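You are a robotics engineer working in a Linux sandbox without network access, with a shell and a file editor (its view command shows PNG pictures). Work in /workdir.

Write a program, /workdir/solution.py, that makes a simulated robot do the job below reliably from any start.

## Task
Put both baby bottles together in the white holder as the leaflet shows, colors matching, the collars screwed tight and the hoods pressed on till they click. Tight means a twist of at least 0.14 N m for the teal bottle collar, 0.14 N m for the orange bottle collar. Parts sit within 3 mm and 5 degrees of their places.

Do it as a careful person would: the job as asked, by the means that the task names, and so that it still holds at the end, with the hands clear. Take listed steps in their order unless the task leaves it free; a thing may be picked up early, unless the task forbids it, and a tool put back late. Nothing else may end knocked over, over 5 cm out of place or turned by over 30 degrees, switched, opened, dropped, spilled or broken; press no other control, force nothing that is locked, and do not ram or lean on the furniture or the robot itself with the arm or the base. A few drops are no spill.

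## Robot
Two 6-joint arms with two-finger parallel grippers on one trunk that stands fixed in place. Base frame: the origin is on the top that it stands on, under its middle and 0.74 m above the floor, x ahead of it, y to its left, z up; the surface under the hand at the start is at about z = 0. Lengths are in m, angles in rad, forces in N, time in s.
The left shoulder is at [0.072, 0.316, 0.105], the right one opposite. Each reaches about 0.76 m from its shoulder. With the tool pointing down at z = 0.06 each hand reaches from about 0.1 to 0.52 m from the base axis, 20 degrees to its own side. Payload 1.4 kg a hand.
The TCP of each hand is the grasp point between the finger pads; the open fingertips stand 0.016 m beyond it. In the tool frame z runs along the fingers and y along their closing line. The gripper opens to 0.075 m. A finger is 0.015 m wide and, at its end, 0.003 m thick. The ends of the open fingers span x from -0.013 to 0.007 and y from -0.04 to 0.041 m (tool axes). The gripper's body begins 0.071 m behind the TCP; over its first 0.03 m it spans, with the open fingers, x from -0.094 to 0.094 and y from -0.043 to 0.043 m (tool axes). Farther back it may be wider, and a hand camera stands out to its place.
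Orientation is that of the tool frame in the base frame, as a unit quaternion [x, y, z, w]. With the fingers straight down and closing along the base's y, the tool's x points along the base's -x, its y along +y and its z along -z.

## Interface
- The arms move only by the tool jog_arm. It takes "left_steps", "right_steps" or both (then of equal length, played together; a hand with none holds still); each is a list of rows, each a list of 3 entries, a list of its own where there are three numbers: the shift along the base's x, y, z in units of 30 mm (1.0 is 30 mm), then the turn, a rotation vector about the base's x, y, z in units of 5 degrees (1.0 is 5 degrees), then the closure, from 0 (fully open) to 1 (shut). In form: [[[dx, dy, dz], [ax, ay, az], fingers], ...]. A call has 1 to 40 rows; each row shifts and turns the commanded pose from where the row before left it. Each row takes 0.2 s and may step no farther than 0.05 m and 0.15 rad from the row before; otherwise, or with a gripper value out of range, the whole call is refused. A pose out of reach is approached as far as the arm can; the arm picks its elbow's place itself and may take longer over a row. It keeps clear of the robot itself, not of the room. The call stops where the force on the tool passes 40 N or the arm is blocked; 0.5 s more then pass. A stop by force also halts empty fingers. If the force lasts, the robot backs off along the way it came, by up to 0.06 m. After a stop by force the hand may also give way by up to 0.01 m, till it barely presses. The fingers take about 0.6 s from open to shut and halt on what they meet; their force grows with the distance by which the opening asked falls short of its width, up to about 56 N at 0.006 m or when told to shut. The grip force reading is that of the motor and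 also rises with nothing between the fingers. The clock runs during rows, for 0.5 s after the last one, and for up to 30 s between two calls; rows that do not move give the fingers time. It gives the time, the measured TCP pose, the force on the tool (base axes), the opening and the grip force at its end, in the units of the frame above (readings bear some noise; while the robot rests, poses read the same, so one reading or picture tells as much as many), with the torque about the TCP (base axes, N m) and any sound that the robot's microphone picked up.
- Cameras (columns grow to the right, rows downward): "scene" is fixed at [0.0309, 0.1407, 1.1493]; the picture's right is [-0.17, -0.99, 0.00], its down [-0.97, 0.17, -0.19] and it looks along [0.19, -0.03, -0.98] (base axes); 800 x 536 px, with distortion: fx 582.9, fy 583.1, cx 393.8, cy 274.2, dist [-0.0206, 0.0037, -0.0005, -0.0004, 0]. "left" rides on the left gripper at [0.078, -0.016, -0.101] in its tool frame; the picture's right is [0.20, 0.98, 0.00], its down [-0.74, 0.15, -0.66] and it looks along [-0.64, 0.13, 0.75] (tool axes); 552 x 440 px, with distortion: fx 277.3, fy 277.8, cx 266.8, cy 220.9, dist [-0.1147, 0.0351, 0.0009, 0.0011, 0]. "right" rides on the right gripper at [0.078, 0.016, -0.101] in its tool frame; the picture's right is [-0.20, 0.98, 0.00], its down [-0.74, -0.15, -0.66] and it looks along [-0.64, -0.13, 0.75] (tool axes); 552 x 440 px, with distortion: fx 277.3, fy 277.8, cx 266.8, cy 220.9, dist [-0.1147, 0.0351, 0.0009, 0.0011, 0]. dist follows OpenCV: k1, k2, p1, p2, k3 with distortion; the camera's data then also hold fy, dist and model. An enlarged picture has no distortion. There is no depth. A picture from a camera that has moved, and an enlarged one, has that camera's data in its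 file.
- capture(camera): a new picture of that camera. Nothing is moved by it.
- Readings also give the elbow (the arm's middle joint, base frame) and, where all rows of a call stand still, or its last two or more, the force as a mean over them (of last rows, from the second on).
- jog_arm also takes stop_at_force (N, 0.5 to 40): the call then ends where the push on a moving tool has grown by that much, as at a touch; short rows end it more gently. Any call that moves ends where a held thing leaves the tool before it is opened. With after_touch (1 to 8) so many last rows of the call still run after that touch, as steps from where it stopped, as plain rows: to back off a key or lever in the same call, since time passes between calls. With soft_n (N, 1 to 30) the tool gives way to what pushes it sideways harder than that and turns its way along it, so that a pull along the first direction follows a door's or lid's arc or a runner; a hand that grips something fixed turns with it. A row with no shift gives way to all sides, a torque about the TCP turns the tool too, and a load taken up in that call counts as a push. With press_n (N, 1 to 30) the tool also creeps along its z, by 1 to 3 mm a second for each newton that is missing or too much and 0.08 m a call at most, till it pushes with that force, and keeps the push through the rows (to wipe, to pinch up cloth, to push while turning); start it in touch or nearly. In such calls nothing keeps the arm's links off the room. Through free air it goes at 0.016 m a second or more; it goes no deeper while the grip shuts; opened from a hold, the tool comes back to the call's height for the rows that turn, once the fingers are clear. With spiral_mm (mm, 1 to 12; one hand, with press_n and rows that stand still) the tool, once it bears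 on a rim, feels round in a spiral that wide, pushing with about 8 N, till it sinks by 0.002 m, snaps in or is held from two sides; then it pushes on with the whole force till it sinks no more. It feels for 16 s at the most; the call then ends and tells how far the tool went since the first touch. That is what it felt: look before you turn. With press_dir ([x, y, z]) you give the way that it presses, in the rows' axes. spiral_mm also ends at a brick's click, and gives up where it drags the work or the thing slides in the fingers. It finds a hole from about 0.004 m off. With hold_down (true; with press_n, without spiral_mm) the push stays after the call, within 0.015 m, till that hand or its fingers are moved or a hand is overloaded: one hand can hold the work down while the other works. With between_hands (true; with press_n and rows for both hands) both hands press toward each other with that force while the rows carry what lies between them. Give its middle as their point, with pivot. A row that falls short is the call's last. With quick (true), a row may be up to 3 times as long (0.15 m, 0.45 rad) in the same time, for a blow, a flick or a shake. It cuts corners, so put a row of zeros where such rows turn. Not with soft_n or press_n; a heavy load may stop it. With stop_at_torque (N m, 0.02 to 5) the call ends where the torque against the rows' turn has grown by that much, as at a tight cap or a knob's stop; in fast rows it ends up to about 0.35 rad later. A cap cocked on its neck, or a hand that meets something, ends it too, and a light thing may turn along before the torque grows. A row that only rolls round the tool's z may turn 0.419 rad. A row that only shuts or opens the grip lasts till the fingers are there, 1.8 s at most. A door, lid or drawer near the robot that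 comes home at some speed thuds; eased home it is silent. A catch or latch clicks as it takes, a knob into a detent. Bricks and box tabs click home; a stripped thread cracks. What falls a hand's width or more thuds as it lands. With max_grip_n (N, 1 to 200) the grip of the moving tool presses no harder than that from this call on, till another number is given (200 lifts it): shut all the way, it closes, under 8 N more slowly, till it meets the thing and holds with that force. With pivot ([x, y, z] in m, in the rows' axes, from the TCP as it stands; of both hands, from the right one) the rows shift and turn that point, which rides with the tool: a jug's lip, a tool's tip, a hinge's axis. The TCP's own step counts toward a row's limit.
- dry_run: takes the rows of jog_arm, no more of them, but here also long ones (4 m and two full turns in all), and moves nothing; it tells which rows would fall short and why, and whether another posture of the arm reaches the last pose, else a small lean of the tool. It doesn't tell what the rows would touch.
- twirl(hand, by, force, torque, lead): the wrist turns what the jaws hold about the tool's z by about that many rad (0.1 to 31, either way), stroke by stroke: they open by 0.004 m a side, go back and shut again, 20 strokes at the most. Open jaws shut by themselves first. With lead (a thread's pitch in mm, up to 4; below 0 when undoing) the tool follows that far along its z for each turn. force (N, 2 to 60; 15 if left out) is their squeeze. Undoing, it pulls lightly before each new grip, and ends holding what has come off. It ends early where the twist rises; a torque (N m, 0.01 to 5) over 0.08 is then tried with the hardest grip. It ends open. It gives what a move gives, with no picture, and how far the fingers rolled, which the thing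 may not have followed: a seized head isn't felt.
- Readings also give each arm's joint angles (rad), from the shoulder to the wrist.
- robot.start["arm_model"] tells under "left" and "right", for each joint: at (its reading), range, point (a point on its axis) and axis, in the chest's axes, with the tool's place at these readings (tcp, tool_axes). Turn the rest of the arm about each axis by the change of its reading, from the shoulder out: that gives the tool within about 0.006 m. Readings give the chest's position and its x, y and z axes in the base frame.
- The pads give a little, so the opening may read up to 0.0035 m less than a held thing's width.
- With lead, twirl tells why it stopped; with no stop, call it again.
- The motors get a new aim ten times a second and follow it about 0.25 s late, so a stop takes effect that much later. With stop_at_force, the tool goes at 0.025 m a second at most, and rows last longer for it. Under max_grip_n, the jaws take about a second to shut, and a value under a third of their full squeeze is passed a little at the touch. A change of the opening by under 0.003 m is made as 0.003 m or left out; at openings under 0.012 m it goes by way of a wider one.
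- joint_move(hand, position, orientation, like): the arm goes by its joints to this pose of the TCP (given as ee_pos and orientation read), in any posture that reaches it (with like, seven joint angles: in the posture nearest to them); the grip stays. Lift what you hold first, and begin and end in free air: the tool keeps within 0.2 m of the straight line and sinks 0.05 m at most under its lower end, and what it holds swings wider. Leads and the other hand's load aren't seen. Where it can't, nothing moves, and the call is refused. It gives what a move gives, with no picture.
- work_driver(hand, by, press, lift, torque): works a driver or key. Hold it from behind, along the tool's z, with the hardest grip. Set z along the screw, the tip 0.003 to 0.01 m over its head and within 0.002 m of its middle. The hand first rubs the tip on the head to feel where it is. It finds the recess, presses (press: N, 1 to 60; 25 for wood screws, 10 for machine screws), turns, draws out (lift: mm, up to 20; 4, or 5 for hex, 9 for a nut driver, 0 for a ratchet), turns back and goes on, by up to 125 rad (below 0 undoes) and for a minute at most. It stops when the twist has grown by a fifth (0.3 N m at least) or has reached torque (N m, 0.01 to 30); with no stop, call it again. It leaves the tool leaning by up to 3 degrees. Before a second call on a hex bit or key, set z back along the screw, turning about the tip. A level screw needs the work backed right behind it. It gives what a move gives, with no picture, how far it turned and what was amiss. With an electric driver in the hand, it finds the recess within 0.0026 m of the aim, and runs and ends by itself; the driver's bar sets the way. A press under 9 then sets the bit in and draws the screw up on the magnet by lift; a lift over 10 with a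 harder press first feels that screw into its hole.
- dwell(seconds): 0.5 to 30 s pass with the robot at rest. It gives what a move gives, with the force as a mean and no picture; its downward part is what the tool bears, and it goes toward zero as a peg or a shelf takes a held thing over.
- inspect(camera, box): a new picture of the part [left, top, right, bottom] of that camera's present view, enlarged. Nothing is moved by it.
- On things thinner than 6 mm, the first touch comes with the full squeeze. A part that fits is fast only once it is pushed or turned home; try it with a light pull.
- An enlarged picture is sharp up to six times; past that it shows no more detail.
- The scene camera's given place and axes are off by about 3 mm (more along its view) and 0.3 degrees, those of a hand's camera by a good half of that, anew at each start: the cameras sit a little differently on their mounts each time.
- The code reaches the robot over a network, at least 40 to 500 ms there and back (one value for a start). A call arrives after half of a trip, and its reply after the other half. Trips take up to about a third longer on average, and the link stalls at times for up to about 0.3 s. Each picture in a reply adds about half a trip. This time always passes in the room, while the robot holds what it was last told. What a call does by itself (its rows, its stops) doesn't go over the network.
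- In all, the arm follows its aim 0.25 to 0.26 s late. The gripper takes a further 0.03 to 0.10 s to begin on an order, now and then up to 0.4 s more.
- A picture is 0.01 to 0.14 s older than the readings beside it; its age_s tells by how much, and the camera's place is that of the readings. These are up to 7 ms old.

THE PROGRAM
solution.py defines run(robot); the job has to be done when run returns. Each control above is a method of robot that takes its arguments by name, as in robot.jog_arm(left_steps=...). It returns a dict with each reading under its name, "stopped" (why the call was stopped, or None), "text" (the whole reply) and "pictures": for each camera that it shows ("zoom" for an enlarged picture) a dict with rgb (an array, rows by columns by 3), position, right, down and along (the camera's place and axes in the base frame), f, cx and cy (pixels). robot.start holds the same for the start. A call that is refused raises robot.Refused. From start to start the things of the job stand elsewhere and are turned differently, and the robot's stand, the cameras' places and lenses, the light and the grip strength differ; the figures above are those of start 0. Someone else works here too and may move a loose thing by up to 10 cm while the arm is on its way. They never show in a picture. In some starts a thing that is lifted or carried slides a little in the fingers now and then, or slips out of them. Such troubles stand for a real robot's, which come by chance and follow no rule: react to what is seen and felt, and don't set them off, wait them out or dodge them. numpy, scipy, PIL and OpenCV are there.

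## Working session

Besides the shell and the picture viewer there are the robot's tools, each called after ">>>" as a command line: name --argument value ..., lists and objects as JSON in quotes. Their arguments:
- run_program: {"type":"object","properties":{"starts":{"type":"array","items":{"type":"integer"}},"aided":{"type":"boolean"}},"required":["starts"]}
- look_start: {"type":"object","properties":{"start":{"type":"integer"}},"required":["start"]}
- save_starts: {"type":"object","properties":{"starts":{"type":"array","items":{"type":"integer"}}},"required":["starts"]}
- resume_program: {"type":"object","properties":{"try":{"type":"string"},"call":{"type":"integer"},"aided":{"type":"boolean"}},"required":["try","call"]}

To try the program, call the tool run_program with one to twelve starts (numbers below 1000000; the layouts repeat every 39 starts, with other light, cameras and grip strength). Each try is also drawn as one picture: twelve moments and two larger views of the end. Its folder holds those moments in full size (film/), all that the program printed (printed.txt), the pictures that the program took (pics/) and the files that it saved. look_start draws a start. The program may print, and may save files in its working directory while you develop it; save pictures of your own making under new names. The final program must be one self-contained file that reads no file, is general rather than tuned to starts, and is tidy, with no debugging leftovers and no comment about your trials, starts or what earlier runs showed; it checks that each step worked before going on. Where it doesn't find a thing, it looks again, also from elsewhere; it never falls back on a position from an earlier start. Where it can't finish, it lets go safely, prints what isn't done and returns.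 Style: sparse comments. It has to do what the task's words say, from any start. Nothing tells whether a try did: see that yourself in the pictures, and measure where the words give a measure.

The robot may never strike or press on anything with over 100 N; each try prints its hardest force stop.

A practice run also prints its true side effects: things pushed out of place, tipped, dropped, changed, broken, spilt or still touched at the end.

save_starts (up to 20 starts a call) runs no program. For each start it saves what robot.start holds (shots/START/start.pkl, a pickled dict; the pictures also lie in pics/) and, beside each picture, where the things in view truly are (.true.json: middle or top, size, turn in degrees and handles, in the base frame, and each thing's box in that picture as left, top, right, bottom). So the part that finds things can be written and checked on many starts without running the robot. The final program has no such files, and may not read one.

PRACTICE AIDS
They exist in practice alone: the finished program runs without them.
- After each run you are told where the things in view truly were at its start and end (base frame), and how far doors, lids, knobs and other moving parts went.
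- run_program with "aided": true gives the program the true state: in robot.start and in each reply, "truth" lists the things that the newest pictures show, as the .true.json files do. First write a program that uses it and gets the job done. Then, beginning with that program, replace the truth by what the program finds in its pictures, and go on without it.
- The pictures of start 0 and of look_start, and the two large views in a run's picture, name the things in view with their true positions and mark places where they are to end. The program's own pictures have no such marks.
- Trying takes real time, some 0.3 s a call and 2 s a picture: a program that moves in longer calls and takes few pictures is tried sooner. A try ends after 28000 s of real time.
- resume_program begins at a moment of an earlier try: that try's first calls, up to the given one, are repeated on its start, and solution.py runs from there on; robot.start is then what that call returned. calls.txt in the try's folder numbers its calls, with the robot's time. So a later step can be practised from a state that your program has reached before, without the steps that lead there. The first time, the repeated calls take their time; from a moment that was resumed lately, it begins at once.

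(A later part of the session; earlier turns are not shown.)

```bash
cd /workdir && cat src/rig.py src/plan.py
```

```text
class Trouble(Exception):
    """A step did not work out."""


def blend(A, B, t):
    t = np.asarray(t, float)[:, None]
    return pose(rot(t * rotvec(B[:3, :3] @ A[:3, :3].T)) @ A[:3, :3], A[:3, 3] + t * (B[:3, 3] - A[:3, 3]))


def steps(poses):
    return np.diff(poses[:, :3, 3], axis=0), rotvec(poses[1:, :3, :3] @ np.swapaxes(poses[:-1, :3, :3], 1, 2))


def shaded(eye, balls, P):
    """Which of the points the balls hide from the eye."""
    C, d = balls[:, :3] - eye, P - eye
    t = np.clip(d @ C.T / np.sum(d * d, 1)[:, None], 0, 1)
    return (np.linalg.norm(t[..., None] * d[:, None] - C, axis=-1) < balls[:, 3]).any(1)


class Rig:
    """The robot with what is known of the room: moves in true coordinates, and looks."""

    def __init__(self, robot):
        self.robot, self.now, self.rng = robot, robot.start, np.random.default_rng(0)
        self.arms = {side: Arm(side) for side in ('left', 'right')}
        self.lens = {name: View(robot.start['pictures'][name]) for name in ('left', 'right', 'scene')}
        mounts = {side: inv(self.reading(arm)) @ self.lens[side].T for side, arm in self.arms.items()}
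        self.cal = Calibration(self.arms, dict(mounts, scene=self.lens['scene'].T))
        self.stacks = [Stack('orange', ORANGE, 'short', Holder.HOLE, 90), Stack('teal', TEAL, 'tall', -Holder.HOLE, 140)]
        self.parts = [part for stack in self.stacks for part in stack.parts]
        self.others, self.heard, self.holder_found, self.moving = [], '', False, True
        self.whites = {name: [] for name in self.lens}

    def call(self, control, **arguments):
        reply = getattr(self.robot, control)(**arguments)
        self.now, self.heard = {**self.now, **reply}, self.heard + str(reply.get('heard', ''))
        for side, arm in self.arms.items():
            arm.opening = self.now[side + '_opening']
        return reply

    def reading(self, arm):
        return pose(Rot.from_quat(self.now[arm.side + '_orientation']).as_matrix(), self.now[arm.side + '_ee_pos'])

    def joints(self, arm, T=None):
        T = self.reading(arm) if T is None else T
        return arm.kin.ik(T[:3, :3], T[:3, 3])[0]

    def tool(self, arm):
        return arm.true(self.joints(arm))

    def partner(self, arm):
        return self.arms['left' if arm.side == 'right' else 'right']

    def where(self, part):
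        return part.T if part.hand is None else self.tool(part.hand) @ part.T

    def held(self, arm):
        return next((part for part in self.parts if part.hand is arm), None)

    def missing(self):
        return [part for part in self.parts if part.T is None]

    def loose_parts(self):
        return [part for part in self.parts if part.T is not None and part.hand is None and not part.seated]

    def arm_for(self, spot):
        return self.arms['left' if spot[1] > 0 else 'right']

    def holder_block(self):
        return Block(lifted(self.cal.holder(), 0.016), [0.102, 0.05, 0.016])

    def blocks(self, skip=()):
        out = self.others + [self.holder_block()] * self.holder_found
        return out + [b for p in self.parts if p.T is not None and p.hand is None and p not in skip for b in p.blocks()]

    def load(self, arm):
        if part := self.held(arm):
            return np.c_[carry(part.T, part.balls()[:, :3]), part.balls()[:, 3]]

    def room(self, arm, floor=0.0):
        """Clearance of the arm's postures; parts that have not been found may stand anywhere."""
        other, floor = self.partner(arm), max([floor] + [part.shape.height for part in self.missing()])
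        blocks, load, balls = self.blocks(), self.load(arm), other.balls(self.joints(other), load=self.load(other))
        return lambda Q: clearance(arm, Q, blocks, balls, None, load, floor=floor)

    def jog(self, arm, shifts, turns, **options):
        rows = [[(s / 0.03).tolist(), (np.degrees(t) / 5).tolist(), arm.closure] for s, t in zip(shifts, turns)]
        for i in range(0, len(rows), 40):
            self.moving = True
            if stopped := self.call('jog_arm', **{arm.side + '_steps': rows[i:i + 40]}, **options)['stopped']:
                if 'left the tool' in stopped and self.held(arm):
                    self.dropped(self.held(arm))
                return stopped

    def dropped(self, part):
        part.lose(self.where(part))
        raise Trouble(f'the {part.name} slipped out')

    def follow(self, arm, Q, speed=1.0, **options):
        """Run through finely spaced joint readings, easing in and out; gives the reason of a stop."""
        shifts, turns = steps(arm.kin.fk(Q))
        size = np.maximum(np.linalg.norm(shifts, axis=1) / 0.04, np.linalg.norm(turns, axis=1) / 0.12) / speed
        along = np.r_[0, np.cumsum(size + 1e-9)]
        n = int(along[-1]) + 1 + 2 * (along[-1] > 1)
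        pace = np.r_[0, np.cumsum(np.minimum(np.minimum(np.arange(n), np.arange(n)[::-1]) + 1, 3))]
        Q = np.stack([np.interp(pace / pace[-1] * along[-1], along, q) for q in Q.T], 1)
        shifts, turns = steps(arm.kin.fk(Q))
        if max(np.linalg.norm(shifts, axis=1).max() / 0.049, np.linalg.norm(turns, axis=1).max() / 0.148) > 1:
            return self.follow(arm, Q, speed * 0.85, **options)
        return self.jog(arm, shifts, turns, **options)

    def glide(self, arm, poses, speed=0.4, **options):
        """Take the tool from where it is through true poses."""
        Q, margin = arm.solve(poses)
        if margin.min() < -0.15 or np.abs(np.diff(Q, axis=0)).max(initial=0) > 0.6:
            raise Trouble('the way is out of reach')
        return self.follow(arm, np.vstack([self.joints(arm), Q[1:]]), speed, **options)

    def line(self, arm, T, speed=0.4, **options):
        return self.glide(arm, blend(self.tool(arm), T, np.linspace(0, 1, 16)), speed, **options)

    def settle(self, arm, T, within=0.0006):
        for _ in range(3):
            far, turned = gap(self.tool(arm), T)
            if far < within and turned < 0.01:
                return
            self.line(arm, T)

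    def lower(self, arm, T):
        """Go down to T by short moves; false, with the push taken back, where something holds the tool up."""
        start = self.tool(arm)
        aims = blend(start, T, np.linspace(0, 1, int(gap(start, T)[0] / 0.008) + 2))
        lag = 0.0
        for aim in aims[1:]:
            self.line(arm, lifted(aim, lag), 0.2)
            lag = self.tool(arm)[2, 3] - aim[2, 3]
            if lag > 0.005:
                self.line(arm, lifted(self.tool(arm), lag))
                return False
        return True

    def withdraw(self, arm, need):
        """Go straight up if the hand or its load has less room than that."""
        Q, free = arm.solve(lifted(self.tool(arm), np.arange(0, 0.17, 0.01)))
        Q = Q[:max(np.argmin(np.r_[free, -1] > -0.05), 1)]
        clear = self.room(arm)(Q)
        if clear[0] < min(need, clear.max()):
            self.follow(arm, Q[:np.argmax(np.minimum(clear, need + 0.006)) + 1], 0.4)

    def travel(self, arm, goal, margin=0.025, speed=1.0, floor=0.0):
        need = -0.003
        for _ in range(3):
            if np.abs(self.joints(arm) - goal).max() < 0.01:
                return
            self.withdraw(arm, need)
            path = find_route(arm, self.joints(arm), goal, self.room(arm, floor), self.rng, margin)
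            if path is None:
                need, margin = 0.015, 0.7 * margin
                continue
            Q = np.vstack([between(a, b, 0.01) for a, b in zip(path, path[1:])])
            if stopped := self.follow(arm, Q, speed):
                raise Trouble(f'stopped on the way ({stopped})')
            if np.linalg.norm((self.joints(arm) - goal) * LEVER) < 0.015:
                return
        raise Trouble('the arm does not get there')

    def fingers(self, arm, opening, force=200):
        arm.closure = float(np.clip(1 - opening / 0.075, 0, 1))
        self.jog(arm, np.zeros((1, 3)), np.zeros((1, 3)), max_grip_n=force)
        for _ in range(5 if force < 12 else 0):
            before = arm.opening
            self.call('dwell', seconds=0.7)
            if before - arm.opening < 0.0004:
                break

    def frame(self, camera, points, margin):
        """The part of the camera's picture that shows the points."""
        arm, lens = self.arms.get(camera), self.lens[camera]
        C = carry(inv(self.cal.camera(camera, arm and self.joints(arm))), points)
        C = C[C[:, 2] > 0.03]
        if len(C):
            uv, pad = lens.distort(lens.pixel(C)), margin * lens.f / C[:, 2:]
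            lo, hi = np.maximum((uv - pad).min(0), 0), np.minimum((uv + pad).max(0), [lens.w, lens.h])
            return [*map(int, lo), *map(int, hi)] if (hi - lo).min() > 20 else None

    def picture(self, camera, box=None):
        """A picture, or its enlarged part, with the camera's calibrated pose."""
        if self.moving:
            self.call('dwell', seconds=0.6)
            self.moving = False
        arm = self.arms.get(camera)
        if box:
            view = View(self.call('inspect', camera=camera, box=box)['pictures']['zoom'])
        else:
            view = View(self.call('capture', camera=camera)['pictures'][camera])
        view.name, view.q = camera, arm and self.joints(arm, view.T @ inv(self.cal.mounts[camera]))
        view.T = self.cal.camera(camera, view.q)
        view.white = np.median(self.whites[camera]) if self.whites[camera] else None
        return view

    def body(self, camera, q=None, pad=0.0):
        """Balls that cover what the camera may see of the robot."""
        balls = [TRUNK]
        for side, arm in self.arms.items():
            cover = np.c_[arm.balls(q if side == camera and q is not None else self.joints(arm))]
            balls.append(cover[:-len(STALK)] + [0, 0, 0, pad / 5] if side == camera else cover + [0, 0, 0, pad])
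        return np.vstack(balls)

    def hidden(self, camera, eye, target=None, q=None):
        """A test for points that the robot or other things hide from the eye."""
        balls = self.body(camera, q)
        solids = [(p.shape, inv(self.where(p))) for p in self.parts if p.T is not None and not (target and p in target.members)]
        if self.holder_found and target is not None:
            solids.append((Holder(), inv(self.cal.holder())))

        def test(P):
            out = shaded(eye, balls, P)
            for shape, back in solids:
                out |= shape.hides(carry(back, eye), carry(back, P), 0.985, 0.0005)
            return out
        return test

    def fit(self, view, shape, T, cov, target=None):
        return Fit(view, shape, T, cov, self.hidden(view.name, view.T[:3, 3], target), self.rng)

    def see_holder(self, view, strict):
        """Refine the calibration; false if the holder is not there, None if too little of its place is in view."""
        fit = self.fit(view, Holder(), *self.cal.prior(view.name, view.q))
        least, shown = (0.8, 0.45) if strict else (0.6 + max(0.3 - fit.seen, 0), 0.1)
        good = fit.quality > least and fit.seen > shown and self.cal.update(view.name, view.q, fit.T, fit.info)
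        view.T = self.cal.camera(view.name, view.q)
        if good and strict:
            self.whites[view.name].append(view.redness(carry(self.cal.holder(), np.linspace([0, -0.035, Holder.TOP], [0, 0.035, Holder.TOP], 9))))
        return bool(good) if good or fit.seen > 0.3 else None

    def see(self, view, body, wide, least=0.45):
        """Refine the pose of a part or stack, which may have moved within the wide covariance; tells as see_holder does."""
        if body.hand is None:
            frame, doubt, (depth, lean) = np.eye(4), 2 * self.cal.doubt(view.name, view.q), (0.001, 0.7)
        else:
            frame, doubt, (depth, lean) = body.hand.true(view.q), spread(0.5, 0.5, 0.5, 0.15, 0.15, 0.15), body.vague
        T = inv(view.T) @ frame @ body.T
        near, wide = body.cov + seen_from(T, doubt), body.cov + wide + seen_from(T, doubt)
        fit = self.fit(view, body.looks(), T, near, body)
        if fit.quality < 0.9:
            other = self.fit(view, body.looks(), T, wide, body)
            if other.quality > max(fit.quality + 0.05, 0.35 + 0.015 * other.surprise) and other.seen > 0.7 * fit.seen:
                fit = other
        if fit.quality < least or fit.seen < 0.2:
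            return False if fit.seen > 0.3 else None
        ray, noise = unit(inv(T)[:3, 3] - body.level * UP), spread(0.4, 0.4, 0.4, lean, lean, lean)
        noise[:3, :3] += np.outer(ray, ray) * depth ** 2
        stayed, moved = (fit.tempered(prior, seen_from(standing(-body.level * UP), noise)) for prior in (near, wide))
        _, T, body.cov = moved if moved[0] > stayed[0] + 1.5 else stayed
        body.T = T = inv(frame) @ view.T @ T
        if body.hand is None:
            body.rest(T)
            body.cov = seen_from(inv(T) @ body.T, body.cov)
        return True

    def close_up(self, camera, bodies, margin=0.012):
        return self.picture(camera, self.frame(camera, np.vstack([carry(self.where(b), b.outline()) for b in bodies]), margin))

    def look_at_holder(self, camera, margin=0.012, strict=False):
        return self.see_holder(self.picture(camera, self.frame(camera, self.holder_corners(), margin)), strict)

    def holder_corners(self):
        return carry(self.cal.holder(), [[x, y, Holder.TOP] for x in (-0.1, 0.1) for y in (-0.05, 0.05)])

    def glances(self, arm, middle, near, far):
        """Random postures from which the hand's camera looks down on a point: how far off its centre, joints, camera's place."""
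        Q = self.rng.uniform([-1.8, -1.2, 0.6, -0.3, 0.5, -1.95], [1.8, 1.5, 2.6, 1.45, 2.64, 1.95], (20000, 6))
        Q[:, 0] += arm.kin.s * np.arctan2(*(middle - arm.kin.base)[1::-1])
        tools = arm.true(Q)
        eyes = tools @ self.cal.mounts[arm.side]
        rays = middle - eyes[:, :3, 3]
        (u, v, w), length = np.einsum('nij,ni->jn', eyes[:, :3, :3], unit(rays)), np.linalg.norm(rays, axis=1)
        good = (abs(u) < 0.65 * w) & (abs(v + 0.1 * w) < 0.45 * w) & (length > near) & (length < far) & (rays[:, 2] < -0.5 * length)
        return np.c_[np.hypot(u, 1.5 * (v + 0.27)), Q, eyes[:, :3, 3]][good & (arm.freedom(Q) > 0.08) & (tools[:, 2, 2] < -0.2)]

    def viewpoints(self, arm, points, near, far, target=None, floor=0.0):
        """Free postures from which the hand's camera sees the points, and the camera's places."""
        found = np.vstack([self.glances(arm, points.mean(0), near, far) for _ in range(5)])
        _, Q, eyes = np.split(found[np.argsort(found[:, 0])][:800], [1, 7], 1)
        clear = np.flatnonzero(self.room(arm, floor)(Q) > 0.025)[:80] if len(Q) else []
        clear = [i for i in clear if self.hidden(arm.side, eyes[i], target, Q[i])(points).mean() < 0.3]
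        return Q[clear], eyes[clear]

    def calibrate(self, arm, views=6):
        """Look at the holder from well spread postures, above all parts, to learn the arm's true geometry."""
        points, floor = carry(self.cal.holder(), Holder().edges(UP)[::6, :3]), max(p.shape.height for p in self.parts)
        Q, used, good = self.viewpoints(arm, points, 0.22, 0.45, floor=floor)[0], [], 0
        while len(Q) > len(used) and good < views and len(used) < good + 4:
            novelty = np.min([np.linalg.norm((Q - q) * [1, 1, 1, 1, 1, 0.5], axis=1) for q in used or [self.joints(arm)]], 0)
            used.append(Q[np.argmax(novelty if used else -novelty)])
            self.travel(arm, used[-1], 0.03, floor=floor)
            good += bool(self.look_at_holder(arm.side, 0.012 if good else 0.045, True))
        return good >= 3


HEADINGS = np.radians(np.arange(0, 360, 10))
SPINS = placed(0, 0, HEADINGS)


class Seat:
    """Where a part is to go, how high above that it is lined up, and what it goes onto."""

    def __init__(self, T, rise, under=()):
        self.T, self.rise, self.under = T, rise, list(under)


class Plan:
    """A hold on a part, an arm, the tool's lean from the part's axis and, if the part has to be set down on the way, where."""

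    def __init__(self, score, hold=None, arm=None, lean=0.0, relay=None):
        self.score, self.hold, self.arm, self.lean, self.relay = score, hold, arm, lean, relay


class Planner(Scout):
    """Chooses grips. Scores below zero mean no way, those of one and more a comfortable way."""

    def ease(self, arm, T, rise, blocks, opening, daring=0.0):
        """Scores of tool poses T (..., 4, 4) that are reached from straight above."""
        Q, free = arm.solve(np.stack([lifted(T.reshape(-1, 4, 4), z) for z in np.linspace(0, rise, 4)], 1))
        free = np.where(np.abs(np.diff(Q, axis=1)).max((1, 2)) < 1.0, free.min(1), -1)
        score = np.full(len(free), -1.0)
        if (ok := (free > 0.04) & (T[..., 2, 2].ravel() < 0.1)).any():
            clear = clearance(arm, Q[ok].reshape(-1, 6), blocks + [self.partner(arm).parked], None, opening, None, 3).reshape(-1, 4).min(1)
            clear = np.maximum(clear, 0.3 * (clear + daring))
            score[ok] = np.where(clear > 0.001, np.minimum(clear / 0.012, 1) * np.minimum(free[ok] / 0.25, 1) ** 0.5
                                 + 0.1 * np.minimum(free[ok], 0.6) + 2 * np.minimum(clear, 0.03), -1)
        return score.reshape(T.shape[:-2]) * arm.trust(T)

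    def ways_to_take(self, arm, part, lean, T=None):
        """Scores and tool poses for gripping the part where it is or, more coarsely, at poses T of one attitude."""
        coarse = T is not None
        T = T if coarse else part.T
        first = T.reshape(-1, 4, 4)[0]
        rolls = np.array([0]) if coarse else np.arange(-5, 6) * 0.15
        upright = abs(first[2, 2]) > 0.8
        tools = T[..., None, :, :] @ part.grasp(HEADINGS[::4 if coarse else 1] if upright else np.pi * (lean < 0) + rolls, lean)
        if part.hold.aside and not part.hold.skew and not -0.2 < lean < 0.6:
            return -np.ones(tools.shape[:-2]), tools
        true = tools if coarse else lifted(tools, -self.afloat(part))
        score = self.ease(arm, true, part.headroom(first), self.blocks([part]), part.span, part.daring)
        return score * (1 if upright else 1 - 0.6 * np.abs(rolls)), tools

    def ways_to_put(self, arm, part, seat, grip):
        """Scores and part poses for seating the part with the tool at grip in its frame."""
        poses = seat.T @ SPINS
        rise = max(seat.rise, part.headroom(seat.T))
        return self.ease(arm, poses @ grip, rise, self.blocks([part, *seat.under]), part.span), poses

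    def sight(self, part, lean):
        """How well the hand's camera sees a part held at that lean meet its place."""
        if part.kind == 'bottle':
            return np.interp(lean, [0.4, 0.55 if part.level > 0.1 else 0.9, 1.0], [1, 0.9, 0.3])
        return 1 - 0.1 * abs(lean - 0.6)

    def grips(self, part, hold, score, leans):
        part.use(hold)
        found = [Plan(score(arm, lean), hold, arm, lean) for arm in self.arms.values() for lean in np.radians(leans)]
        return sorted((g for g in found if g.score > 0), key=lambda g: -g.score)

    def plan(self, part, seat):
        """The best plan; where there is none, the hand may come closer to things than it should."""
        for part.daring in (0.0, 0.007, 0.012):
            if (plan := self.best_plan(part, seat)).arm:
                break
        return plan

    def best_plan(self, part, seat):
        take = lambda arm, lean: self.ways_to_take(arm, part, lean)[0].max()
        put = lambda arm, lean: self.ways_to_put(arm, part, seat, part.grasp(0.0, lean))[0].max() * self.sight(part, lean)
        leans = np.arange(-60, 91, 10) if part.T[2, 2] > 0.8 else np.arange(-140, 141, 10)
        takes, puts = self.grips(part, part.holds[0], take, leans), self.grips(part, part.holds[0], put, np.arange(0, 91, 10))
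        plans = [Plan(0)] + [Plan(min(a.score, b.score) + 0.1 * (a.score + b.score), a.hold, a.arm, a.lean)
                             for a in takes for b in puts if (a.arm, a.lean) == (b.arm, b.lean)]
        for hold in part.holds:
            if max(p.score for p in plans) < hold.merit - 0.05 and puts:
                plans += self.relays(part, self.grips(part, hold, take, leans), puts)
        part.use(part.holds[0])
        return max(plans, key=lambda p: p.score)

    def free_spots(self, part, R):
        """Poses on the table, well clear of all else, for the part turned about the vertical from R."""
        spots = self.rng.uniform([0.12, -0.5, 0], [0.45, 0.5, 2 * np.pi], (600, 3))
        T = placed(*spots.T) @ part.on_table(R)
        P = part.balls()[:, :3] @ np.swapaxes(T[:, :3, :3], 1, 2) + T[:, None, :3, 3]
        clear = np.min([b.distance(P).min(1) for b in self.blocks([part]) + FIXTURES], 0)
        return T[(clear > 0.03) & self.table.bare(P).all(1)][:120]

    def relays(self, part, takes, puts):
        """Plans that set the part down where a better grip can be had."""
        plans = []

        def there(g):
            part.use(g.hold)
            return np.minimum(g.score, self.ways_to_take(g.arm, part, g.lean, T)[0].max(1))

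        for R in [R for R in part.rests() if R[2, 2] > 0.8 or part.T[2, 2] < 0.8]:
            T, upright = self.free_spots(part, R), R[2, 2] > 0.8
            if len(T) == 0 or not takes:
                continue
            second = np.max([there(g) for g in puts if (0.3 < g.lean < 0.75 if upright else g.lean > 0.8)] or [-np.ones(len(T))], 0)
            far = np.linalg.norm(T[:, :3, 3] - self.cal.holder()[:3, 3], axis=1)
            for g in takes[:10]:
                score = np.minimum(there(g), second) * g.hold.merit * (0.9 - 0.1 * far)
                plans.append(Plan(score.max(), g.hold, g.arm, g.lean, T[np.argmax(score)]))
        return plans

    def circling(self, arm, part, T, lean, skip):
        """Joint readings of grips all round the part at T, which of them are free, and the trust in them."""
        tools = T @ part.grasp(np.radians(np.arange(0, 360, 5)), lean)
        Q, free = arm.solve(tools)
        free = free > 0.06
        if free.any():
            free[free] = clearance(arm, Q[free], self.blocks(skip) + [self.partner(arm).parked], None, 0.075) > 0.005
        return Q, free, arm.trust(tools)

    def sweep(self, stack, collar, T):
        """Arm, lean and falling headings of the best stroke round the collar."""
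        options = []
        for arm in self.arms.values():
            for lean in np.radians([0, 5, 10, 15, 20, 30, 40]):
                Q, free, trust = self.circling(arm, collar, T, lean, stack.members)
                linked = np.tile(free & np.roll(free, -1) & (np.abs(np.roll(Q, -1, 0) - Q).max(1) < 0.25), 2)
                length, first = max((np.argmin(linked[i:i + len(Q)]), i) for i in range(len(Q)))
                spare = max(length - 32, 0) // 2
                headings = np.radians(5 * (first + np.arange(length - spare, spare - 1, -1)))
                options.append((min(length, 26) * (1 - abs(lean - 0.2)) * trust[(first + length // 2) % len(Q)] ** 0.5, arm, lean, headings))
        score, *best = max(options, key=lambda o: o[0])
        if score < 0.5:
            raise Trouble(f'no room to turn the {collar.name}')
        return best

    def stiffest(self, stack, hood):
        """Arm, lean and heading of the grip that loads the soft wrist least when it pushes the hood down."""
        options = []
        for arm in self.arms.values():
            for lean in np.radians(np.arange(0, 45, 5)):
                Q, free, trust = self.circling(arm, hood, hood.T, lean, stack.members)
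                strain = np.linalg.norm(arm.levers(Q)[:, 3:], axis=1) + 0.1 * np.maximum(0.2 - arm.freedom(Q), 0)
                strain -= 0.02 * np.log(trust)
                options += [(strain[i], arm, lean, np.radians(5 * i)) for i in np.flatnonzero(free)]
        if not options:
            raise Trouble(f'no room to press the {hood.name}')
        return min(options, key=lambda o: o[0])[1:]
```

```bash
cd /workdir && awk '$1>=270 && $1<=420' runs/037_start111/trace.txt | sed 's/True/Y/; s/False/N/' | cut -c1-170
```

```text
 272  437  shut 26.8
 275  440  see teat v76 l Y  q0.61/0.90 q0.60/0.89 (341,314,73) t0 err(2,-5,0) T0 in(0.8,1.0,7.4) -40
 275  440 place L teat teal-stack
 279  448  see teat v77 l Y  q0.85/0.91 q0.87/0.91 (277,-55,193) t0 err(4,0,-0) T0 in(0.8,1.1,7.6) -41
 279  448  see teal-stack v77 l Y  q0.88/0.70 q0.88/0.70 (278,-56,76) t0 err(3,-0,-0) T0
 283  452  see teat v78 l Y  q0.86/0.91 q0.87/0.91 (278,-57,182) t0 err(4,-0,-1) T0 in(0.7,1.2,7.8) -41
 283  452  see teal-stack v78 l Y  q0.87/0.64 q0.87/0.64 (278,-56,76) t0 err(3,0,-0) T0
 288  456  lower Y (2.5,-1.5,5.0) [-3.  4. -1.]
 290  458  see teat v79 l Y  q0.77/0.91 q0.79/0.92 (281,-57,174) t0 err(6,1,-1) T1 in(0.4,1.2,7.6) -41
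 293  460  see teat v80 l Y  q0.86/0.91 q0.86/0.91 (277,-54,178) t2 err(4,-0,-0) T2 in(0.3,1.2,7.9) -42
 293  460  see teal-stack v80 l Y  q0.86/0.64 q0.86/0.64 (278,-56,76) t0 err(3,0,0) T0
 297  464  lower Y (0.9,-2.2,4.6) [ 0. -2.  3.]
 299  465  see teat v81 l Y  q0.78/0.92 q0.74/0.92 (280,-60,174) t1 err(4,1,-1) T3 in(0.0,1.1,7.7) -44
 302  467  see teat v82 l Y  q0.88/0.92 q0.87/0.92 (278,-54,179) t3 err(6,1,-0) T3 in(-0.1,1.0,7.6) -45
 302  467  see teal-stack v82 l Y  q0.86/0.64 q0.86/0.64 (280,-55,76) t0 err(5,1,0) T0
 306  472  lower Y (0.2,-0.6,0.2) [ 2. -3.  2.]
 308  473  see teat v83 l Y  q0.75/0.94 q0.75/0.94 (278,-53,169) t1 err(5,0,0) T3 in(0.1,1.0,7.3) -45
 310  476 sits L teat teal-stack
 312  478  see teal-stack v84 l Y  q0.64/0.23 q0.64/0.23 (279,-55,77) t0 err(4,1,1) T0
 312  478  see teat v84 l Y  q0.70/1.00 q0.70/1.00 (278,-54,168) t0 err(4,1,-0) T0
 312  478  -> Y
 312  478 plan orange collar _
 312  478  -> 1.26 R 0.35 None w0.056
 312  478 take R orange collar 0.35
 317  488  see orange collar v85 r Y  q0.85/1.00 q0.85/1.00 (201,-313,9) t0 err(5,-2,-1) T0
 323  494  lower Y (-0.6,0.3,0.2) [ 0. -2.  2.]
 325  497  shut 54.5
 328  500  see orange collar v87 r Y  q0.87/0.91 q0.87/0.91 (200,-313,47) t0 err(5,-1,-1) T0 in(-0.0,-0.3,7.0) -20
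 328  500 place R orange collar orange-stack
 331  506  see orange collar v88 r Y  q0.87/0.91 q0.87/0.91 (290,-160,163) t0 err(4,-0,-1) T1 in(-0.1,-0.4,7.1) -20
 331  506  see orange-stack v88 r Y  q0.69/0.76 q0.68/0.76 (288,-160,51) t0 err(2,-0,-0) T0
 335  510  see orange collar v89 r Y  q0.90/0.91 q0.90/0.91 (288,-161,123) t0 err(4,-1,-1) T0 in(-0.1,-0.3,7.1) -20
 335  510  see orange-stack v89 r Y  q0.69/0.57 q0.69/0.58 (288,-161,51) t1 err(2,-1,0) T0
 339  514  lower Y (1.5,0.0,1.2) [0. 1. 3.]
 341  515  see orange collar v90 r Y  q0.88/0.81 q0.88/0.81 (289,-161,103) t6 err(4,-0,-1) T6 in(0.3,-0.3,6.9) -15
 343  518 sits R orange collar orange-stack
 345  520  see orange-stack v91 r Y  q0.58/0.45 q0.59/0.45 (290,-159,51) t0 err(3,-1,0) T0
 345  520  see orange collar v91 r N  q0.19/0.84 q0.42/0.71 (290,-159,101) t0 err(15,90,84) T160
 348  524  see orange-stack v92 r Y  q0.65/0.48 q0.65/0.48 (290,-159,52) t0 err(3,-1,1) T0
 348  524  see orange collar v92 r N  q0.26/0.66 q0.28/0.90 (290,-159,102) t0 err(15,90,85) T160
 351  530  see orange-stack v93 r Y  q0.69/0.46 q0.70/0.46 (290,-159,51) t0 err(3,-1,0) T0
 351  530  see orange collar v93 r N  q0.18/0.85 q0.34/0.79 (290,-159,101) t0 err(15,90,84) T160
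 351  530  -> N
 351  530 >>> Trouble: the orange collar does not sit right
 353  532 survey
 356  538  holder v94 s Y  q0.99/0.73 s0 (284,-108) err(3,-0)
 357  538  overview
 371  553   read chart6 1s h1.00 l0.95 s0.89 others 7 missing: [] guess: []
 371  553    + orange collar (281,-257,10) t0 err(6,-8,-7) T160
 373  559 plan orange collar _
 373  559  -> 1.31 R 0.52 None w0.056
 373  559 take R orange collar 0.52
 377  566  see orange collar v104 r Y  q0.32/1.00 q0.51/1.00 (279,-250,24) t5 err(4,-1,7) T160
 380  569  see orange collar v105 r Y  q0.49/1.00 q0.50/1.00 (279,-251,24) t5 err(4,-2,7) T160
 385  574  lower Y (0.7,0.3,0.8) [-0. -0.  1.]
 387  577  shut 54.3
 390  580  see orange collar v107 r N  q0.32/0.91 q0.48/0.90 (279,-250,64) t5 err(3,-2,7) T160 in(-0.0,0.0,7.6) -30
 390  580  see orange collar v107 r N  q0.32/0.91 q0.34/0.94 (279,-250,64) t5 err(3,-2,7) T160 in(-0.0,0.0,7.6) -30
 390  580 >>> Trouble: the orange collar does not show in the fingers
 391  581 set_aside R orange collar
 396  592  lower Y (2.0,-3.3,4.2) [-3. -1. 12.]
 399  596 survey
 402  600  holder v108 s Y  q0.99/0.73 s0 (283,-108) err(2,-0)
 403  600 plan orange collar _
 403  600  -> 1.28 R 0.70 None w0.056
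 403  600 take R orange collar 0.70
 407  607  see orange collar v110 r N  q0.29/1.00 q0.27/1.00 (194,-223,15) t1 err(2,-4,5) T180
 407  607 >>> Trouble: the orange collar is not where it was
 409  609 survey
 412  613  holder v111 s Y  q0.99/0.72 s0 (283,-108) err(2,-0)
 413  613  overview
```

```bash
cd /workdir && awk '$1>=300 && $1<=570' runs/037_start116/trace.txt | sed 's/True/Y/; s/False/N/' | cut -c1-170 | grep -v stroke
```

```text
 303  478  lower Y (-0.6,0.3,1.6) [-2.  2. -1.]
 305  479  see teat v75 l N  q0.52/0.87 q0.42/0.93 (283,-39,121) t0 err(-3,-2,1) T5 in(-1.0,0.6,8.4) -31
 307  482 sits L teat orange-stack
 309  484  see orange-stack v76 l Y  q0.65/0.49 q0.65/0.49 (283,-40,51) t0 err(-3,-4,0) T0
 309  484  see teat v76 l Y  q0.83/1.00 q0.82/1.00 (282,-41,118) t0 err(-3,-4,-0) T0
 309  484  -> Y
 309  484 plan teat _
 309  484  -> 1.15 R 0.70 None w0.033
 309  484 take R teat 0.70
 314  497  see teat v77 r Y  q0.78/1.00 q0.74/1.00 (56,154,19) t0 err(-4,-3,0) T0
 319  502  lower N (0.6,-0.4,32.8) [ 0.  0. -1.]
 319  502 >>> Trouble: the fingers do not get round the teat
 321  504 survey
 325  518  holder v79 s Y  q1.00/0.72 s0 (282,12) err(-3,-4)
 326  518 plan teat _
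 326  518  -> 0.75 L 0.35 None w0.033
 326  518 take L teat 0.35
 331  526  see teat v81 l Y  q0.80/1.00 q0.81/1.00 (57,152,20) t0 err(-3,-5,1) T0
 337  532  lower Y (0.4,-1.2,-0.1) [-1.  0.  1.]
 343  539  shut 25.9
 346  542  see teat v83 l Y  q0.64/0.83 q0.66/0.83 (56,155,73) t1 err(-2,-4,1) T1 in(-0.2,0.1,7.7) -20
 346  542 place L teat teal-stack
 349  549  see teat v84 l Y  q0.83/0.82 q0.85/0.83 (279,64,194) t0 err(-2,-3,-1) T2 in(-0.2,0.2,8.0) -20
 349  549  see teal-stack v84 l Y  q0.88/0.73 q0.88/0.73 (280,65,76) t0 err(-3,-3,0) T0
 353  552  see teat v85 l Y  q0.86/0.82 q0.86/0.82 (280,65,181) t0 err(-2,-3,-1) T2 in(-0.2,0.2,8.1) -20
 353  552  see teal-stack v85 l Y  q0.88/0.70 q0.88/0.70 (280,65,76) t0 err(-3,-3,0) T0
 358  558  lower Y (-0.5,1.2,1.4) [-2.  3. -3.]
 360  559  see teat v86 l Y  q0.72/0.85 q0.42/0.89 (279,66,171) t0 err(-3,-4,-0) T1 in(-0.2,0.2,8.1) -20
 362  562 sits L teat teal-stack
 364  563  see teal-stack v87 l Y  q0.77/0.65 q0.77/0.65 (280,64,76) t0 err(-2,-4,0) T0
 364  563  see teat v87 l Y  q0.83/1.00 q0.83/1.00 (279,66,168) t0 err(-3,-4,-0) T0
 364  563  -> Y
 364  563 plan orange collar _
 364  563  -> 1.31 L 0.52 None w0.056
 364  563 take L orange collar 0.52
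 368  571  see orange collar v88 l Y  q0.90/1.00 (121,59,10) t0 err(-2,-7,-0) T0
 374  576  lower Y (-0.6,-0.8,-1.6) [0. 0. 1.]
 376  579  shut 54.4
 379  582  see orange collar v90 l Y  q0.92/0.90 (121,59,47) t0 err(-2,-7,-1) T0 in(0.7,0.4,8.2) -30
 379  582 place L orange collar orange-stack
 382  589  see orange collar v91 l Y  q0.85/0.91 q0.85/0.91 (283,-40,161) t0 err(-2,-5,-2) T0 in(0.9,0.4,8.1) -30
 382  589  see orange-stack v91 l Y  q0.60/0.74 q0.61/0.73 (281,-41,51) t0 err(-5,-5,-0) T0
 386  593  see orange collar v92 l Y  q0.86/0.89 q0.86/0.89 (282,-39,121) t0 err(-1,-5,-2) T0 in(1.0,0.4,8.0) -30
 386  593  see orange-stack v92 l Y  q0.69/0.61 q0.70/0.61 (283,-40,51) t0 err(-3,-4,-0) T0
 392  599  lower Y (1.2,-2.1,3.0) [ 2. -2.  4.]
 394  600  see orange collar v93 l Y  q0.88/0.79 q0.88/0.79 (284,-42,104) t1 err(-2,-5,-2) T2 in(1.1,0.4,7.9) -30
 396  603 sits L orange collar orange-stack
 398  604  see orange-stack v94 l Y  q0.85/0.45 q0.85/0.45 (283,-41,50) t0 err(-3,-5,-1) T0
 398  604  see orange collar v94 l Y  q0.89/0.88 q0.89/0.88 (283,-41,99) t0 err(-3,-5,-2) T0
 398  604  -> Y
 398  604 screw orange-stack
 398  604  sweep orange-stack orange collar (283,-41,82)
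 398  604   -> L 0.26 [23]
 402  610  see orange-stack v95 l Y  q0.93/0.86 (284,-41,50) t0 err(-2,-5,-1) T0
 456  731  see orange collar v96 l Y  q0.97/0.79 (283,-40,93) t0 err(-3,-5,-2) T0
 456  731  sunk 7.7
 456  731 plan teal collar _
 456  731  -> 1.31 R 0.52 None w0.056
 456  731 take R teal collar 0.52
 461  742  see teal collar v97 r Y  q0.94/1.00 (265,-329,9) t0 err(-4,-3,-1) T0
 467  748  lower Y (-0.3,-0.0,0.6) [ 1. -1.  2.]
 468  750  shut 53.8
 471  753  see teal collar v99 r Y  q0.94/0.91 (264,-328,47) t0 err(-5,-4,-1) T0 in(-0.0,0.2,8.0) -30
 471  753 place R teal collar teal-stack
 474  759  see teal collar v100 r Y  q0.95/0.91 (278,65,212) t0 err(-3,-3,-1) T0 in(-0.1,0.2,8.0) -29
 474  759  see teal-stack v100 r Y  q0.65/0.71 q0.68/0.71 (280,65,76) t0 err(-2,-3,0) T0
 478  763  see teal collar v101 r Y  q0.97/0.91 (280,65,173) t0 err(-2,-3,-1) T1 in(-0.0,0.2,8.1) -29
 478  763  see teal-stack v101 r Y  q0.69/0.67 q0.69/0.67 (280,64,76) t0 err(-2,-4,-0) T0
 483  768  lower Y (-0.9,1.1,3.0) [2. 2. 2.]
 485  769  see teal collar v102 r Y  q0.93/0.75 (278,63,152) t5 err(-3,-4,-1) T5 in(0.4,0.2,7.7) -25
 487  772 sits R teal collar teal-stack
 489  774  see teal-stack v103 r Y  q0.61/0.49 q0.60/0.49 (280,63,76) t0 err(-2,-4,0) T0
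 489  774  see teal collar v103 r N  q0.20/0.82 q0.25/0.71 (280,62,151) t0 err(-87,-170,136) T9
 492  782  see teal-stack v104 r Y  q0.68/0.53 q0.68/0.53 (279,62,77) t0 err(-3,-5,1) T0
 492  782  see teal collar v104 r N  q0.21/0.73 q0.38/0.74 (278,62,152) t0 err(-89,-170,137) T9
 496  794  see teal-stack v105 r Y  q0.62/0.44 q0.62/0.44 (279,62,76) t0 err(-3,-5,0) T0
 496  794  see teal collar v105 r N  q0.22/0.83 q0.48/0.66 (279,62,151) t0 err(-88,-170,136) T9
 496  794  -> N
 496  794 >>> Trouble: the teal collar does not sit right
 498  796 survey
 501  804  holder v106 s Y  q1.00/0.68 s0 (282,12) err(-3,-4)
 502  804  overview
 517  830   read chart3 1s h1.00 l0.91 s0.95 others 7 missing: [] guess: ['teal collar(391,-678)', 'teal collar(325,-682)']
 517  830    + teal collar (366,228,10) t0 err(-1,-4,-5) T9
 519  839 plan teal collar _
 519  839  -> 0.73 L 0.52 None w0.056
 519  839 take L teal collar 0.52
 523  845  see teal collar v116 l Y  q0.54/1.00 q0.92/1.00 (365,227,13) t9 err(-2,-5,-2) T9
 529  852  lower N (2.8,1.1,12.9) [ 1. -1. -0.]
 529  852 >>> Trouble: the fingers do not get round the teal collar
 531  853 survey
 536  860  holder v118 s Y  q1.00/0.68 s0 (282,12) err(-3,-4)
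 537  860 plan teal collar _
 537  860  -> 0.83 L 0.35 None w0.056
 537  860 take L teal collar 0.35
 541  868  see teal collar v120 l Y  q0.90/1.00 (365,225,13) t9 err(-2,-6,-2) T9
 547  874  lower Y (-1.8,0.7,-0.8) [ 3. -0.  2.]
 549  877  shut 55.0
 552  880  see teal collar v122 l Y  q0.91/0.92 (367,225,53) t9 err(-0,-6,-2) T9 in(1.3,0.4,7.5) -20
 552  880 place L teal collar teal-stack
 555  885  see teal collar v123 l Y  q0.94/0.93 (281,63,212) t0 err(-1,-4,-2) T0 in(1.5,0.4,7.4) -20
 555  885  see teal-stack v123 l Y  q0.52/0.78 q0.51/0.78 (279,63,76) t0 err(-3,-4,0) T0
 559  889  see teal collar v124 l Y  q0.93/0.92 (277,63,173) t0 err(-1,-5,-1) T0 in(1.5,0.4,7.4) -20
 559  889  see teal-stack v124 l Y  q0.68/0.57 q0.68/0.58 (279,63,76) t0 err(-3,-4,0) T0
 563  893  lower Y (1.1,0.3,0.3) [-1.  1. -1.]
 565  895  see teal collar v125 l Y  q0.93/0.81 (280,63,152) t5 err(-1,-5,-1) T5 in(2.0,0.5,7.1) -15
 567  898 sits L teal collar teal-stack
 569  899  see teal-stack v126 l Y  q0.70/0.52 q0.70/0.52 (279,63,76) t0 err(-3,-4,0) T0
 569  899  see teal collar v126 l Y  q0.97/0.89 (279,62,150) t0 err(-3,-5,-1) T0
 569  899  -> Y
 569  899 screw teal-stack
 569  899  sweep teal-stack teal collar (279,63,132)
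 569  899   -> L 0.17 [34]
```

```bash
cd /workdir && ./vw 037_start111 4 400 88 89 90 91 92 93 104 110 && cp /tmp/m.png /tmp/m1.png && ./vw 037_start116 4 400 100 101 102 103 123 124 125 126 && cp /tmp/m.png /tmp/m2.png
```

```text
(no output)
```

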